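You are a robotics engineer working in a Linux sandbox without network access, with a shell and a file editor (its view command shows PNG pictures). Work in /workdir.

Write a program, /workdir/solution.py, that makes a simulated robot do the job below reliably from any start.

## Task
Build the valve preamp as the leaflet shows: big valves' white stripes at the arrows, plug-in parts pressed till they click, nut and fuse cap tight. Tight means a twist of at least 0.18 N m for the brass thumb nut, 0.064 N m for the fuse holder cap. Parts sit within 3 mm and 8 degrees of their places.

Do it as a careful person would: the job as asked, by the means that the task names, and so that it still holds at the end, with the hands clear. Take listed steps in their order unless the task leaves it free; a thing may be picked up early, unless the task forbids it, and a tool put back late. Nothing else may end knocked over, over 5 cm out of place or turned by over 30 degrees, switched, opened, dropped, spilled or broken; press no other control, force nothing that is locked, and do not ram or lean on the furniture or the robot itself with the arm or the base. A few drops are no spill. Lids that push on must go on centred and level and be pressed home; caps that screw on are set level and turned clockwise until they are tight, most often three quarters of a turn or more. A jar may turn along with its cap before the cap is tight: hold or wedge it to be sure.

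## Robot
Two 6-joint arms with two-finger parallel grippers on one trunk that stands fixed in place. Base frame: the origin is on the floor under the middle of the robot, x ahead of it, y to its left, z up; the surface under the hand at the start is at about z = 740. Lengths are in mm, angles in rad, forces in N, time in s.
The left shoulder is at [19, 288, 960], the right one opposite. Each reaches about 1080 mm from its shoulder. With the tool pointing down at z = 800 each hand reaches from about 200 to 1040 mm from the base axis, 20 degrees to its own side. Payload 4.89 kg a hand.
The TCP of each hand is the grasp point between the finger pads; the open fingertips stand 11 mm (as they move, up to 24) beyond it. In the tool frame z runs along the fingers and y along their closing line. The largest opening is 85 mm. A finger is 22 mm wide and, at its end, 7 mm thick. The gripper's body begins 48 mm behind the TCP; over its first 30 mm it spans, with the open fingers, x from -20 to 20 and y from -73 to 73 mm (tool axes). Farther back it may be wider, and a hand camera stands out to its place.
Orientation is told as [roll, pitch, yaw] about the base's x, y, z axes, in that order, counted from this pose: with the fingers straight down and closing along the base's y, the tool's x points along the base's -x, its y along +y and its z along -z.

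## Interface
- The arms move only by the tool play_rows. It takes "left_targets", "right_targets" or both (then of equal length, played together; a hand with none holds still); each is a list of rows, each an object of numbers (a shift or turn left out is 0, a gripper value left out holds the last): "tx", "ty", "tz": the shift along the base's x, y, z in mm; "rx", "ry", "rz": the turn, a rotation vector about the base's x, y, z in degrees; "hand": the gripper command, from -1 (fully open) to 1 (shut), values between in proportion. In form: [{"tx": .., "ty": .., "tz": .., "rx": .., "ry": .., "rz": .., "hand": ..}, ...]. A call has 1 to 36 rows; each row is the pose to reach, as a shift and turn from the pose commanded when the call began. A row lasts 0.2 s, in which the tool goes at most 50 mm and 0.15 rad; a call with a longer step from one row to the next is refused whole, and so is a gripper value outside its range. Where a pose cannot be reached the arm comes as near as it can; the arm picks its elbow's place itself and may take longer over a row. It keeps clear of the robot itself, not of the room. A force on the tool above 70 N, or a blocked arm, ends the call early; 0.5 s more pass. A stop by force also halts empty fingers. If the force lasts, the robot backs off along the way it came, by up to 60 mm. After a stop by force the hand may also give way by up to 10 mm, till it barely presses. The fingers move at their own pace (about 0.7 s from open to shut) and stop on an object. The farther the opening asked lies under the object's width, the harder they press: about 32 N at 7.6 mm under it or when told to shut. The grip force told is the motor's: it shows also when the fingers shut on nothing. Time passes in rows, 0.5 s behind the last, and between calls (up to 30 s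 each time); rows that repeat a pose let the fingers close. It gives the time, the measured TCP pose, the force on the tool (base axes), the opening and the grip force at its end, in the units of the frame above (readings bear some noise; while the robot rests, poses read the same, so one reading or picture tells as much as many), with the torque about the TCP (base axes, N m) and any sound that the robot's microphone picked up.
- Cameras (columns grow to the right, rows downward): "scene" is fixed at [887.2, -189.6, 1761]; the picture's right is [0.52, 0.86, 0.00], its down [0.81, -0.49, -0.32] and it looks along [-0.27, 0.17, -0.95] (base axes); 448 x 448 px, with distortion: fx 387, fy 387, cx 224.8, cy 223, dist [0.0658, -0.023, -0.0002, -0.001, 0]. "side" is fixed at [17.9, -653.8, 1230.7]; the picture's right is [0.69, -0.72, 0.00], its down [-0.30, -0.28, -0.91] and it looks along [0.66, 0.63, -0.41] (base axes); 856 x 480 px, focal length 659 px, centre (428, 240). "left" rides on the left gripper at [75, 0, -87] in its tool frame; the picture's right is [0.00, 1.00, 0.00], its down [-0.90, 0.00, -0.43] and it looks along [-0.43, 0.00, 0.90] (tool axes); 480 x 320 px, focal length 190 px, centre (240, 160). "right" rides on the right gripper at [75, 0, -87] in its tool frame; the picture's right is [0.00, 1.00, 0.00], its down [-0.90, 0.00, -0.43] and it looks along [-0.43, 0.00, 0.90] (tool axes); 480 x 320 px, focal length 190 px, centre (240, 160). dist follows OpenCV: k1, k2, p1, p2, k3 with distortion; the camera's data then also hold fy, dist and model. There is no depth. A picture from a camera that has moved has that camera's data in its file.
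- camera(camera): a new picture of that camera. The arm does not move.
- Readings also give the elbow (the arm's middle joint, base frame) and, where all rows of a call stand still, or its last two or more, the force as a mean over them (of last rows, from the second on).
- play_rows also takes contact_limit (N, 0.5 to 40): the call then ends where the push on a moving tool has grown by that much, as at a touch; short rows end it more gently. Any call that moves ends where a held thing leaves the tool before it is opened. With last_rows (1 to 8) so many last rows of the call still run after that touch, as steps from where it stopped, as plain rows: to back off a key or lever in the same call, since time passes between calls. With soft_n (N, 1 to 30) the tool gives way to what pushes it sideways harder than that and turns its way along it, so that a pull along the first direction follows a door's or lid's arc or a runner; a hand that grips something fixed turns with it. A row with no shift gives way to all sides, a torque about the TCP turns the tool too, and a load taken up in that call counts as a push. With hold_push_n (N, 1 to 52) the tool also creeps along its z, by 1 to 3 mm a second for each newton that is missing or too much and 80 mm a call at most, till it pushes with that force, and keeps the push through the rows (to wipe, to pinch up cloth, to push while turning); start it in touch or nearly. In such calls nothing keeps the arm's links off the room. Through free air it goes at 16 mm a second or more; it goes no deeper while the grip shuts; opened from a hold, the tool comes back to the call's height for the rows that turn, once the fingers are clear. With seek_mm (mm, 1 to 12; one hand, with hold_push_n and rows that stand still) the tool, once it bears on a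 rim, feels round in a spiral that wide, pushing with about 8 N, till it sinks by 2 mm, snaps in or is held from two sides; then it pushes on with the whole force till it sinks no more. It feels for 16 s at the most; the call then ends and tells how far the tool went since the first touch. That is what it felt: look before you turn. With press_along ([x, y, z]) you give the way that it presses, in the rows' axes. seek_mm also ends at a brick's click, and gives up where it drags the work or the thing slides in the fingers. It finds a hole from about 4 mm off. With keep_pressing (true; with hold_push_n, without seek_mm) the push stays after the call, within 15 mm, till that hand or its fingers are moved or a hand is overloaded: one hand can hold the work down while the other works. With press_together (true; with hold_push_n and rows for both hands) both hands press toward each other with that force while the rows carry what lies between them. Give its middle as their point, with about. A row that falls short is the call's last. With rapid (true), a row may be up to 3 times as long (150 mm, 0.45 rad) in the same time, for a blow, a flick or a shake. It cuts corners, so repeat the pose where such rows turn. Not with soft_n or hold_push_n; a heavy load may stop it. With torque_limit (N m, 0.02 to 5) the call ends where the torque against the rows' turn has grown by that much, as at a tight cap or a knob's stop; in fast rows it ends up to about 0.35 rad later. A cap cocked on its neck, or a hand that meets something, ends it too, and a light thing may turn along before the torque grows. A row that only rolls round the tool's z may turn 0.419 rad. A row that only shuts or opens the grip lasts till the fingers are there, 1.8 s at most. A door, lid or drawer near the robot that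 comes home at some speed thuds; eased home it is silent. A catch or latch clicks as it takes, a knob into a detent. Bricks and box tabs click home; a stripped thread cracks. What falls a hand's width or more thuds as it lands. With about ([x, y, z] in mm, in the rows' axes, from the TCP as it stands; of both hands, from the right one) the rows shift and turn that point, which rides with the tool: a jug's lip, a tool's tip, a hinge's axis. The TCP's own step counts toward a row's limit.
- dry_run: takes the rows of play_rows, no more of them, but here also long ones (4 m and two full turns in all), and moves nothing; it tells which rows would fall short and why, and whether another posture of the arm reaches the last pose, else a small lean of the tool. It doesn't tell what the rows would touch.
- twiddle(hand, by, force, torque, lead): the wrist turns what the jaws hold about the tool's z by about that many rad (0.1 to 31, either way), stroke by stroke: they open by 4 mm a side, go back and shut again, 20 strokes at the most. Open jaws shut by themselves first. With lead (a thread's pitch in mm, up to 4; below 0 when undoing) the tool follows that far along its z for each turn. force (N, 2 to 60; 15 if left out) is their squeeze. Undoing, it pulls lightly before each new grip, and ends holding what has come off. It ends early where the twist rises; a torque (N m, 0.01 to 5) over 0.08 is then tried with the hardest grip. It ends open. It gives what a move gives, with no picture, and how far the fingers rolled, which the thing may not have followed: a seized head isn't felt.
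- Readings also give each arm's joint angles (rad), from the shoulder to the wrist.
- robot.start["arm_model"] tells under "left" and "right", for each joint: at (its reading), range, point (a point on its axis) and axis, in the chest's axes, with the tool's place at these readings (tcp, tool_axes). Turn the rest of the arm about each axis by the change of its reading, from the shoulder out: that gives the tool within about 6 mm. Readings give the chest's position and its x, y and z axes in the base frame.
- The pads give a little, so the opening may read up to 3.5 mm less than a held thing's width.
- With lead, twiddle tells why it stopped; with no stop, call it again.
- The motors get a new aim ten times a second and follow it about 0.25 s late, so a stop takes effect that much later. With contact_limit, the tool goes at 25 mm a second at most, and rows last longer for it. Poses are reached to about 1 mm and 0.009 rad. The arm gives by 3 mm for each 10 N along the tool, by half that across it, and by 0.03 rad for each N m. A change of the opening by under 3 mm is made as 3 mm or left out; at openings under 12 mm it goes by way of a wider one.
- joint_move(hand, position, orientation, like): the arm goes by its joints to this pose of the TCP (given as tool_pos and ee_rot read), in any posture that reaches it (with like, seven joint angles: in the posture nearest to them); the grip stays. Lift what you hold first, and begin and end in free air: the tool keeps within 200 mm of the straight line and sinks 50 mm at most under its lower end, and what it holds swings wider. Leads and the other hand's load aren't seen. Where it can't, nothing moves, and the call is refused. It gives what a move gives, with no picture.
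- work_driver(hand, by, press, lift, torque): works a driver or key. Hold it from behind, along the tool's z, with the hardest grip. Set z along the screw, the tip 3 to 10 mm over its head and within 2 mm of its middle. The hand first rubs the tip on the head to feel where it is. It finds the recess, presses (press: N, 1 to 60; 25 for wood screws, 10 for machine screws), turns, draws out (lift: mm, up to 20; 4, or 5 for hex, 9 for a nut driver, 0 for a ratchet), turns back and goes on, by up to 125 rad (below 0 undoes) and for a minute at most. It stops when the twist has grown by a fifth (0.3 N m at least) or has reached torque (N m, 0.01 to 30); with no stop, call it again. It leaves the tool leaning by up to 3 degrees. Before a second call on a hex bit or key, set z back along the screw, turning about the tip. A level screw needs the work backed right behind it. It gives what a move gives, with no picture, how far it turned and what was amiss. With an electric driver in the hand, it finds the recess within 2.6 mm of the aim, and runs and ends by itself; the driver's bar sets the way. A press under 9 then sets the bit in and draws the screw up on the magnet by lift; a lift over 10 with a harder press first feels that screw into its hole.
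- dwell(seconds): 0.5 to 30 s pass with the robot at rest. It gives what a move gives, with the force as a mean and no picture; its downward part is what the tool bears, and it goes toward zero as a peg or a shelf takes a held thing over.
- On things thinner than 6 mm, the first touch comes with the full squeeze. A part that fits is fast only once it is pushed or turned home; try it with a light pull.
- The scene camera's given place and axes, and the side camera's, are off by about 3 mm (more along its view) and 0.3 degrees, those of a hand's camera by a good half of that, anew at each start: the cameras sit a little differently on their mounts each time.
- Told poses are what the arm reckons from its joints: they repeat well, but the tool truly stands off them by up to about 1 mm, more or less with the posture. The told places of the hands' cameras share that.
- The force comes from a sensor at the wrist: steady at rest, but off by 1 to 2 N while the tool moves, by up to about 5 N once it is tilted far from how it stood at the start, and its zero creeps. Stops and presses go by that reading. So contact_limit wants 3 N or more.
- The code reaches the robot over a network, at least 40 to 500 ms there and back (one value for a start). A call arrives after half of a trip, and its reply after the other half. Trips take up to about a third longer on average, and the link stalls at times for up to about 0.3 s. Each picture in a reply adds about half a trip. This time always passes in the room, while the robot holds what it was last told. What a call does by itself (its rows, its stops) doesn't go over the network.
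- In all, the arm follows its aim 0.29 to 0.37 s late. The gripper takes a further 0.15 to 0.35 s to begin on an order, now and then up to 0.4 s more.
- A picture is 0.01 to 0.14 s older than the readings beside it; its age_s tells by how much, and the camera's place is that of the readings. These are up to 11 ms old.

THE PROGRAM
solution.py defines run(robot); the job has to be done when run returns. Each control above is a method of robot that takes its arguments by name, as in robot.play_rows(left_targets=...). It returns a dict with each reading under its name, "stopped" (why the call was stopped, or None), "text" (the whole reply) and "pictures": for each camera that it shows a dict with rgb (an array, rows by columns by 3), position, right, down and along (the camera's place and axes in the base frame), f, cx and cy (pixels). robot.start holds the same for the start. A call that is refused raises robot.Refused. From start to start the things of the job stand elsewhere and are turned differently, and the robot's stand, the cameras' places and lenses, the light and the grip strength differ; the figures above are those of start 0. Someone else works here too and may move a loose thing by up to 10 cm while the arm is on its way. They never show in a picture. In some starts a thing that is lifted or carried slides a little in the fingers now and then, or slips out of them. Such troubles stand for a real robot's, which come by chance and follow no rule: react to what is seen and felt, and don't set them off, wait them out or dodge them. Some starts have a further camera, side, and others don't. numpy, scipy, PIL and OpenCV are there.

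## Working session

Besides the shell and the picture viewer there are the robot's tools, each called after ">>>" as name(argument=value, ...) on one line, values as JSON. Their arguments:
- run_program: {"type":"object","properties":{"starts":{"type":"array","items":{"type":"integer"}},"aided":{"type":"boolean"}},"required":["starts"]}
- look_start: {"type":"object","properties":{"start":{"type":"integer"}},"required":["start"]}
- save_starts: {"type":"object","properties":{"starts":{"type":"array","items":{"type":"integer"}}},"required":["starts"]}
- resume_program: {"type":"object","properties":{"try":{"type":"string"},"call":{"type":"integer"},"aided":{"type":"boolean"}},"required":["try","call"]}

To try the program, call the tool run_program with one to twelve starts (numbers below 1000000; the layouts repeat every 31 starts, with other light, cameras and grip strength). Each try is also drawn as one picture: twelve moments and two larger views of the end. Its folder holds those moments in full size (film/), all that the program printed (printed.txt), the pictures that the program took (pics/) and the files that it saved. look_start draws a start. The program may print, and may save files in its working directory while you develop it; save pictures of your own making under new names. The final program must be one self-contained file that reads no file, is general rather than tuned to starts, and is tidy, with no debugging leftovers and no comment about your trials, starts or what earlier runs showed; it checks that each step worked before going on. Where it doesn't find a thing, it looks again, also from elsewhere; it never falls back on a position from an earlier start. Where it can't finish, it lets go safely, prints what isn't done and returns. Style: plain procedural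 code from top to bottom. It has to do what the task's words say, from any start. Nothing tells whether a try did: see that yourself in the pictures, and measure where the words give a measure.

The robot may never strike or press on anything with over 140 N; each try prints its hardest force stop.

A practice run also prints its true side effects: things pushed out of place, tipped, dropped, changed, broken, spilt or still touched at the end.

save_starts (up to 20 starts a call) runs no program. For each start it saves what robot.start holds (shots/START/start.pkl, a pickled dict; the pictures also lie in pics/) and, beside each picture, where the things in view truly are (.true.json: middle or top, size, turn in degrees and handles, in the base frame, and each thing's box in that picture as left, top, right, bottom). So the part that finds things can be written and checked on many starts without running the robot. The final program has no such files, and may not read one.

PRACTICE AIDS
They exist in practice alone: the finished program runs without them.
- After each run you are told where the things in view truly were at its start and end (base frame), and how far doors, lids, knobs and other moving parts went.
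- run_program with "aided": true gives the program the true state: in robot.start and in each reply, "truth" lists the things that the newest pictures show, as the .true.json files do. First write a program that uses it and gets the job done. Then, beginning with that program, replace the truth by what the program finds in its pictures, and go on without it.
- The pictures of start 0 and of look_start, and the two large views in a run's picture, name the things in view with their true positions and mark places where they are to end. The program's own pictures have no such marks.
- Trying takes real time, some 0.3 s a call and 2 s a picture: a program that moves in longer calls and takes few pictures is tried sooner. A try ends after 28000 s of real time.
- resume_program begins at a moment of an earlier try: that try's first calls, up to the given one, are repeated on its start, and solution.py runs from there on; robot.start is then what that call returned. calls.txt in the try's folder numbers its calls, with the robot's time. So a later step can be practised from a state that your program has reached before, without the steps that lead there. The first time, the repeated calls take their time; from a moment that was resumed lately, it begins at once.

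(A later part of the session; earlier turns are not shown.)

```bash
cd /workdir && ls -la . src dev && wc -l src/*.py && cat build.py
```

```text
.:
total 80
drwxr-xr-x  9 agent agent  4096 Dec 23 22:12 .
drwxr-xr-x 22 root  root   4096 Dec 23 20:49 ..
-rw-r--r--  1 agent agent   263 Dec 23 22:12 build.py
drwxr-xr-x  2 agent agent  4096 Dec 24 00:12 dev
drwxr-xr-x  2 agent agent  4096 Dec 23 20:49 pics
drwxr-xr-x 34 agent agent  4096 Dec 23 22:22 runs
drwxr-xr-x 33 agent agent  4096 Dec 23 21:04 shots
-rwxr-xr-x  1 agent agent   227 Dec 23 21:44 showlog.sh
-rw-r--r--  1 agent agent 22374 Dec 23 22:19 solution.py
drwxr-xr-x  2 agent agent  4096 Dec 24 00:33 src
drwxr-xr-x  3 agent agent  4096 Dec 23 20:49 start0
drwxr-xr-x  2 agent agent  4096 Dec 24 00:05 tmp
-rw-r--r--  1 agent agent   266 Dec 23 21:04 zoom.py

dev:
total 216
drwxr-xr-x 2 agent agent  4096 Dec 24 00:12 .
drwxr-xr-x 9 agent agent  4096 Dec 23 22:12 ..
-rw-r--r-- 1 agent agent  1877 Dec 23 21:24 cal1.py
-rw-r--r-- 1 agent agent   846 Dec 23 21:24 cal2.py
-rw-r--r-- 1 agent agent   960 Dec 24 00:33 det.py
-rw-r--r-- 1 agent agent   287 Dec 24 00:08 detall.sh
-rw-r--r-- 1 agent agent  1037 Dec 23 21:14 g.py
-rw-r--r-- 1 agent agent   894 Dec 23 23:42 gt.py
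-rw-r--r-- 1 agent agent  1699 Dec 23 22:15 hook.py
-rw-r--r-- 1 agent agent  2533 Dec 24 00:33 off.py
-rw-r--r-- 1 agent agent  2315 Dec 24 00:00 pal.py
-rw-r--r-- 1 agent agent  1352 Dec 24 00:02 pal2.py
-rw-r--r-- 1 agent agent   613 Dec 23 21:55 sheet.py
-rw-r--r-- 1 agent agent 73725 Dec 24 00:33 sol.py
-rw-r--r-- 1 agent agent  1785 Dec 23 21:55 t1.py
-rw-r--r-- 1 agent agent  1162 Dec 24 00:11 t10.py
-rw-r--r-- 1 agent agent   581 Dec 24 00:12 t11.py
-rw-r--r-- 1 agent agent   711 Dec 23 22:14 t2.py
-rw-r--r-- 1 agent agent  1130 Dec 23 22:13 t3.py
-rw-r--r-- 1 agent agent   365 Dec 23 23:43 t4.py
-rw-r--r-- 1 agent agent   702 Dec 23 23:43 t5.py
-rw-r--r-- 1 agent agent  1285 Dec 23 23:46 t6.py
-rw-r--r-- 1 agent agent   448 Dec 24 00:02 t7.py
-rw-r--r-- 1 agent agent  1342 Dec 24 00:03 t8.py
-rw-r--r-- 1 agent agent   982 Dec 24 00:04 t9.py
-rw-r--r-- 1 agent agent  4025 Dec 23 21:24 vis.py
-rw-r--r-- 1 agent agent   776 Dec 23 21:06 x1.py
-rw-r--r-- 1 agent agent   559 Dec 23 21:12 x2.py
-rw-r--r-- 1 agent agent  1685 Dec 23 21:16 x3.py
-rw-r--r-- 1 agent agent  1630 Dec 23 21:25 x4.py
-rw-r--r-- 1 agent agent  4383 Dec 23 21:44 x5.py
-rw-r--r-- 1 agent agent  3184 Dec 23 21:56 x6.py
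-rw-r--r-- 1 agent agent  1287 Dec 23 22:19 x7.py
-rw-r--r-- 1 agent agent  2161 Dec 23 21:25 xc.py
-rw-r--r-- 1 agent agent  4811 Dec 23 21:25 xlib.py

src:
total 104
drwxr-xr-x 2 agent agent  4096 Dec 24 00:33 .
drwxr-xr-x 9 agent agent  4096 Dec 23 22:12 ..
-rw-r--r-- 1 agent agent 10563 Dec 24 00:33 10_base.py
-rw-r--r-- 1 agent agent  5818 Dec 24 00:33 20_pictures.py
-rw-r--r-- 1 agent agent  6309 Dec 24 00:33 30_bench.py
-rw-r--r-- 1 agent agent  6814 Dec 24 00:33 40_parts.py
-rw-r--r-- 1 agent agent 14313 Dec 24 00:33 50_finding.py
-rw-r--r-- 1 agent agent  5082 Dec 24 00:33 60_room.py
-rw-r--r-- 1 agent agent  9923 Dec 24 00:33 70_taking.py
-rw-r--r-- 1 agent agent  5425 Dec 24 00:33 75_in_hand.py
-rw-r--r-- 1 agent agent  8261 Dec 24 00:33 80_fitting.py
-rw-r--r-- 1 agent agent  1217 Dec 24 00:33 90_job.py
  258 src/10_base.py
  116 src/20_pictures.py
  123 src/30_bench.py
  117 src/40_parts.py
  243 src/50_finding.py
   92 src/60_room.py
  213 src/70_taking.py
  108 src/75_in_hand.py
  192 src/80_fitting.py
   37 src/90_job.py
 1499 total
import glob,sys
src=''.join(open(f).read() for f in sorted(glob.glob('/workdir/src/*.py')))
open('/workdir/dev/sol.py','w').write(src)
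if len(sys.argv)>1:
    open('/workdir/solution.py','w').write(src+''.join(open(f).read() for f in sys.argv[1:] if f!='final'))
```

```bash
cd /workdir && cat src/10_base.py src/20_pictures.py
```

```text
"""Builds the valve preamp with two arms. Lengths are in mm, angles in rad, forces in N."""
from functools import lru_cache
from itertools import product
from types import SimpleNamespace

import cv2
import numpy as np
from scipy.spatial import cKDTree
from scipy.spatial.transform import Rotation

HANDS = ("left", "right")
OTHER = {"left": "right", "right": "left"}
OUTWARD = {"left": 1, "right": -1}
UP = np.array([0.0, 0.0, 1.0])
TOOL_DOWN = np.diag([-1.0, 1.0, -1.0])
CAMERA_IN_TOOL = np.array([75.0, 0.0, -87.0])
RING = np.array([[np.cos(a), np.sin(a), 0] for a in np.arange(12) * np.pi / 6])
CORNERS = np.array(list(product((-1.0, 1.0), repeat=3)))
FULL_OPENING = 85.0
TABLE_Z, MAT_Z, DECK_Z = 740.0, 749.0, 797.0

cell = SimpleNamespace()
Trouble = RuntimeError


# ---------------------------------------------------------------- geometry

def norm(v):
    return np.linalg.norm(v, axis=-1)


def unit(v):
    v = np.asarray(v, float)
    return v / (norm(v)[..., None] + 1e-12)


def turn(rotation_vector):
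    return cv2.Rodrigues(np.asarray(rotation_vector, float))[0]


def turn_between(a, b):
    return Rotation.from_matrix(b @ a.T).as_rotvec()


def heading(angle):
    return np.array([np.cos(angle), np.sin(angle), 0.0])


def wrap(angle):
    return (angle + np.pi) % (2 * np.pi) - np.pi


def frame(z, x=(0.6, 0.8, 0.01)):
    """Axes with the given z, and with x as near to the given one as can be."""
    z = unit(z)
    x = unit(x - z * np.dot(x, z))
    return np.column_stack([x, np.cross(z, x), z])


def placed(pose, points):
    """Points of a level thing with the pose (x, y, z, yaw), in the base frame."""
    return np.asarray(points, float) @ turn(UP * pose[3]).T + pose[:3]


def local(pose, points):
    return (points - pose[:3]) @ turn(UP * pose[3])


def lattice(*ranges):
    return np.stack(np.meshgrid(*ranges, indexing="ij"), -1).astype(float)


def box_surface(low, high, gap):
    points = lattice(*(np.linspace(a, b, int(np.ceil((b - a) / gap)) + 1) for a, b in zip(low, high))).reshape(-1, 3)
    return points[(np.isclose(points, low) | np.isclose(points, high)).any(1)]


def search(score, guess, spread, rounds=8, count=80):
    """The numbers near a guess that score best, and that score. score takes many sets of numbers at once."""
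    best, spread = np.array(guess, float), np.array(spread, float)
    for _ in range(rounds):
        trials = best + np.vstack([0 * spread, spread * cell.dice.normal(size=(count, len(best)))])
        leaders = trials[np.argsort(-score(trials))[:count // 8]]
        best, spread = (leaders[0] + leaders.mean(0)) / 2, 0.4 * spread + 0.6 * leaders.std(0)
    return best, score(best[None])[0]


# ---------------------------------------------------------------- the arms

def tool_pose(hand):
    angles = cell.reading[hand + "_ee_rot"]
    return np.array(cell.reading[hand + "_tool_pos"], float), Rotation.from_euler("xyz", angles).as_matrix() @ TOOL_DOWN


def opening_of(hand):
    return cell.reading[hand + "_gripper_width"]


def joints_of(hand):
    return np.delete(cell.reading[hand + "_joint angles"], 2)


def forward(hand, joints):
    """The tool's position and axes at these joint angles, and a point and the axis of each joint."""
    model = cell.robot.start["arm_model"][hand]
    rot, shift = np.array(cell.reading["chest axes"], float).T, np.array(cell.reading["chest position"], float)
    points, axes = [], []
    for angle, i in zip(joints, (0, 1, 3, 4, 5, 6)):
        point, axis = np.array(model["point"][i]), unit(model["axis"][i])
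        points.append(rot @ point + shift)
        axes.append(rot @ axis)
        rot = rot @ turn(axis * (angle - model["at"][i]))
        shift = points[-1] - rot @ point
    return rot @ model["tcp"] + shift, rot @ np.array(model["tool_axes"]).T, np.array(points), np.array(axes)


def inverse(hand, position, rot):
    """Joint angles for a tool pose with the elbow up, and whether the arm reaches it with something to spare."""
    joints = np.array([0.0, 0.3, 1.5, 1.8, np.pi / 2, 0.0])
    away = position - forward(hand, joints)[2][0]
    joints[0] = -OUTWARD[hand] * np.arctan2(away[1], away[0]) - 0.25
    twist = forward(hand, joints)[1].T @ rot
    joints[5] = -OUTWARD[hand] * np.arctan2(twist[1, 0] - twist[0, 1], twist[0, 0] + twist[1, 1])
    for _ in range(40):
        at, at_rot, points, axes = forward(hand, joints)
        error = np.r_[(position - at) / 300, turn_between(at_rot, rot)]
        if norm(error) < 1e-4:
            break
        jacobian = np.hstack([np.cross(axes, at - points) / 300, axes]).T
        step = jacobian.T @ np.linalg.solve(jacobian @ jacobian.T + 1e-3 * np.eye(6), error)
        joints += step / max(1, np.abs(step).max() / 0.4)
    joints[5] = wrap(joints[5])
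    low, high = np.delete(cell.robot.start["arm_model"][hand]["range"], 2, 0).T
    spare = np.array([0.1, 0.1, 0.25, 0.1, 0.1, 0.03])
    return joints, norm(error) < 1e-3 and (joints > low + spare).all() and (joints < high - spare).all()


def as_row(shift=(0, 0, 0), rotation=(0, 0, 0), opening=None):
    row = dict(zip(("tx", "ty", "tz", "rx", "ry", "rz"), map(float, np.r_[shift, np.degrees(rotation)])))
    if opening is not None:
        row["hand"] = float(np.clip(1 - 2 * opening / FULL_OPENING, -1, 1))
    return row


def play(rows, **options):
    """Play rows for one or both hands and tell why they stopped early. Notices a part that has left the fingers."""
    cell.reading = cell.robot.play_rows(**{hand + "_targets": rows[hand] for hand in rows}, **options)
    for hand, part in list(cell.held.items()):
        if opening_of(hand) < part.width / 2:
            del cell.held[hand]
            cell.last_seen[part.kind] = tool_pose(hand)[0]
            raise Trouble(f"the {part.kind} slipped out of the fingers")
    return cell.reading["stopped"]


def set_grip(hand, opening):
    play({hand: [as_row(opening=opening)]})


def shift_by(hand, shift, step=25, **options):
    count = int(np.ceil(norm(shift) / step + 1e-6))
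    return play({hand: [as_row(shift * (i + 1) / count) for i in range(count)]}, **options)


def way_to(hand, position, rot):
    """The tool's pose along a straight way, turning in the direction that the wrist's range allows."""
    start, start_rot = tool_pose(hand)
    rotation = turn_between(start_rot, rot)
    first = joints_of(hand)
    last = inverse(hand, position, rot)[0] if norm(rotation) > 0.15 else None

    def pose_at(share):
        if last is None or share >= 1:
            return start + (position - start) * share, turn(rotation * share) @ start_rot
        return start + (position - start) * share, forward(hand, first + (last - first) * share)[1]
    return pose_at


def rows_to(targets, opening=None, pace=1.0):
    ways = {hand: way_to(hand, np.asarray(position, float), rot) for hand, (position, rot) in targets.items()}
    count = 1
    for way in ways.values():
        poses = [way(share) for share in np.linspace(0, 1, 9)]
        steps = [max(norm(b[0] - a[0]) / 60, norm(turn_between(a[1], b[1])) / 0.3) for a, b in zip(poses, poses[1:])]
        count = min(34, max(count, int(np.ceil(8 * max(steps) / pace))))
    shares = list(np.arange(1, count + 1) / count) + [1.0]
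    rows = {}
    for hand, way in ways.items():
        start, start_rot = tool_pose(hand)
        rows[hand] = [as_row(at - start, turn_between(start_rot, rot), opening) for at, rot in map(way, shares)]
    return rows


def move(targets, opening=None, pace=1.0):
    """Take one or both hands straight to their poses through free air; tell whether they got there."""
    if play(rows_to(targets, opening, pace), rapid=True):
        raise Trouble("a move through free air was stopped")
    return all(norm(tool_pose(hand)[0] - position) < 5 and norm(turn_between(tool_pose(hand)[1], rot)) < 0.05
               for hand, (position, rot) in targets.items())


def align(hand, position, rot):
    """Bring the tool to a nearby pose as exactly as the arm can."""
    for _ in range(3):
        move({hand: (position, rot)}, pace=0.4)
        if norm(tool_pose(hand)[0] - position) < 0.5:
            break


def can_reach(hand, poses):
    start, start_rot = tool_pose(hand)
    poses = [*map(way_to(hand, *poses[0]), np.linspace(0, 1, 9)[1:]), *poses[1:]]
    rows = [as_row(at - start, turn_between(start_rot, rot)) for at, rot in poses]
    return "every row is in reach" in cell.robot.dry_run(**{hand + "_targets": rows})["text"]


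def park(hand):
    position, rot = tool_pose(hand)
    goal = np.array([430.0, 520.0 * OUTWARD[hand], 1080.0])
    if norm(position - goal) > 20:
        if position[2] < 980:
            move({hand: (np.r_[position[:2], 1000], rot)})
        move({hand: (goal, TOOL_DOWN)})


# ---------------------------------------------------------------- the gripper's shape

def fingertip(opening):
    """How far the fingertips stand beyond the TCP at this opening."""
    return np.sqrt(57.5 ** 2 - (opening / 2 - 5.7) ** 2) - 33


def finger_links(opening):
    """Pads and links as bars: both ends (y, z), half the thickness and half the width (x)."""
    side, tip = opening / 2, fingertip(opening)
    swing = np.arcsin((side - 5.7) / 57.5) - 0.7
    inner, outer = (side + 7.5, tip - 45), (side + 25, tip - 51.5)
    elbow = (30.6 + 31.7 * np.cos(swing + 0.12), -83.5 - 31.7 * np.sin(swing + 0.12))
    bars = [((side + 3.6, tip), (side + 3.6, tip - 38), 3.6, 11), ((side + 7, tip - 18), (side + 14, tip - 46), 4, 8),
            ((side + 2, tip - 43), (side + 31, tip - 51), 6, 13.5), ((12.7, -77), inner, 6, 19.5),
            (elbow, outer, 6, 13.5)]
    return [((s * a[0], a[1]), (s * b[0], b[1]), thick, wide) for a, b, thick, wide in bars for s in (-1, 1)]


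def gripper_blocks(opening):
    """Fingers, palm, camera and wrist as blocks in the tool's frame: middle, axes, half sizes, rounding about their z."""
    blocks = []
    for a, b, thick, wide in finger_links(opening):
        along = np.r_[0, np.subtract(b, a)]
        blocks.append((np.r_[0, a] + along / 2, frame(along, (1, 0, 0)), np.array([wide, thick, norm(along) / 2]), 0))
    body = [((0, 0, -75), (20, 38, 15), 0), ((66, 0, -100), (32, 24, 24), 0), ((0, 0, -110), (0, 0, 38), 40), ((0, 0, -220), (0, 0, 80), 50)]
    return blocks + [(np.array(middle, float), np.eye(3), np.array(half, float), rounding) for middle, half, rounding in body]


def block_surface(block, gap, margin=0.0):
    middle, axes, half, rounding = block
    half = half + margin + [rounding, rounding, 0]
    return box_surface(-half, half, gap) @ axes.T + middle


# ---------------------------------------------------------------- pictures

def make_view(picture, hand=None):
    """A picture with its camera, its edge strengths and the pixels that the hand's own fingers leave free."""
    image = cv2.GaussianBlur(picture["rgb"].astype(np.float32), (0, 0), 0.7)
    level = cv2.GaussianBlur(image.mean(2), (0, 0), 6) + 25
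    dx, dy = cv2.Scharr(image, cv2.CV_32F, 1, 0) / 32, cv2.Scharr(image, cv2.CV_32F, 0, 1) / 32
    xx, xy, yy = ((a * b).mean(2) / level ** 2 for a, b in ((dx, dx), (dx, dy), (dy, dy)))
    told = np.array(picture["position"], float), np.array([picture[k] for k in ("right", "down", "along")], float)
    view = dict(image=image, edges=np.dstack([xx - yy, 2 * xy, xx + yy]), told=told, eye=told[0], axes=told[1],
                focal=picture["f"], centre=np.array([picture["cx"], picture["cy"]]) - 0.5, hand=hand,
                free=np.ones(level.shape, np.float32))
    if hand:
        view = remount(view, cell.mount[hand])
        hide_fingers(view, hand)
    return view


def look(hand):
    return make_view(cell.robot.camera(camera=hand)["pictures"][hand], hand)


def remount(view, mount):
    """The view with its camera shifted and turned on its mount by these six small amounts."""
    eye, axes = view["told"]
    return dict(view, eye=eye + mount[:3] @ axes, axes=turn(mount[3:]) @ axes)


def project(view, points):
    ahead = (points - view["eye"]) @ view["axes"].T
    return view["centre"] + view["focal"] * ahead[..., :2] / np.maximum(ahead[..., 2:], 1)


def sample(image, pixels, how=cv2.INTER_LINEAR):
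    return cv2.remap(image, np.clip(pixels, -9, 9999).astype(np.float32), None, how)


def paint(image, view, points, value):
    """Fill the convex outline of those of these points that lie before the camera."""
    pixels = np.clip(project(view, points[(points - view["eye"]) @ view["axes"][2] > 5]), -9000, 9000)
    if len(pixels):
        cv2.fillConvexPoly(image, cv2.convexHull(np.round(pixels * 8).astype(np.int32)), value, shift=3)


def hide_fingers(view, hand):
    position, rot = tool_pose(hand)
    for block in gripper_blocks(opening_of(hand))[:10]:
        paint(view["free"], view, block_surface(block, 99, 1) @ rot.T + position, 0)
    if view["hand"] == hand:
        view["free"] = cv2.erode(view["free"], np.ones((5, 5)))
        view["free"][283:] = 0


def circle(middle, radius, count):
    """Edge points of a level circle, their directions and their weights."""
    outward = np.array([heading(a) for a in np.arange(count) * 2 * np.pi / count])
    return middle + radius * outward, np.cross(UP, outward), np.ones(count)


def line(a, b, count):
    a, b = np.asarray(a, float), np.asarray(b, float)
    return a + np.outer((np.arange(count) + 0.5) / count, b - a), np.tile(unit(b - a), (count, 1)), np.ones(count)


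def rectangle(half_length, half_width, z, gap):
    corners = np.array([[-1, -1, 1], [1, -1, 1], [1, 1, 1], [-1, 1, 1]]) * [half_length, half_width, z]
    return [line(a, b, int(norm(b - a) / gap)) for a, b in zip(corners, np.roll(corners, 1, 0))]


def joined(edges):
    return [np.concatenate(column) for column in zip(*edges)]


def edges_near(view, points, directions, reach):
    """For each model edge point: its pixel, its normal, and the offsets and strengths of picture edges along that."""
    pixels = project(view, points)
    normals = unit(project(view, points + 0.1 * directions) - pixels)[:, ::-1] * [1, -1]
    span = np.ceil(2 * reach + 1)
    offsets = np.arange(-span, span + 0.1, 0.5)
    tensor = sample(view["edges"], pixels[:, None] + offsets[:, None] * normals[:, None], cv2.INTER_CUBIC)
    nx, ny = normals[:, :1], normals[:, 1:]
    slope = np.sqrt(np.maximum(tensor[..., 0] * (nx ** 2 - ny ** 2) + tensor[..., 1] * 2 * nx * ny, 0))
    before, here, after = slope[:, :-2], slope[:, 1:-1], slope[:, 2:]
    peak = (here > before) & (here >= after)
    places = offsets[1:-1] + peak * 0.25 * (before - after) / np.minimum(before - 2 * here + after, -1e-9)
    aligned = np.clip(here ** 2 / (np.abs(tensor[:, 1:-1, 2]) + 1e-6), 0, 1)
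    return pixels, normals, places, peak * here ** 2 / (here ** 2 + 0.04 ** 2) * aligned ** 2


def fit_edges(model, guess, spread, reaches=(4, 2.5, 1.5, 1, 0.7)):
    """Adjust some numbers until a model's edges lie on those in the pictures.

    model(numbers) lists (view, points, directions, weights). Gives the numbers and the share of edges that were found.
    """
    numbers, spread = np.array(guess, float), np.array(spread, float)
    nudges = np.minimum(spread, 1) * 0.01
    for reach in reaches:
        nudged = [model(numbers + nudge) for nudge in np.diag(nudges)]
        columns = []
        for i, (view, points, directions, weights) in enumerate(model(numbers)):
            pixels, normals, places, strengths = edges_near(view, points, directions, reach)
            slopes = np.stack([((project(*other[i][:2]) - pixels) * normals).sum(1) for other in nudged], 1) / nudges
            columns.append((slopes, places, strengths, weights * sample(view["free"], pixels[None])[0]))
        slopes, places, strengths, weights = joined(columns)
        step = np.zeros(len(numbers))
        for _ in range(4):
            pull = strengths * np.exp(-0.5 * ((places - (slopes @ step)[:, None]) / reach) ** 2)
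            total = pull.sum(1)
            weighted = slopes.T * weights * total / (total + 0.15) / max(reach, 1) ** 2
            step = np.linalg.solve(weighted @ slopes + np.diag(spread ** -2),
                                   weighted @ ((pull * places).sum(1) / (total + 1e-9)) + (guess - numbers) / spread ** 2)
        numbers += step
    found = (strengths * np.exp(-0.5 * ((places - (slopes @ step)[:, None]) / 0.7) ** 2)).max(1)
    return numbers, found @ weights / (weights.sum() + 1)
```

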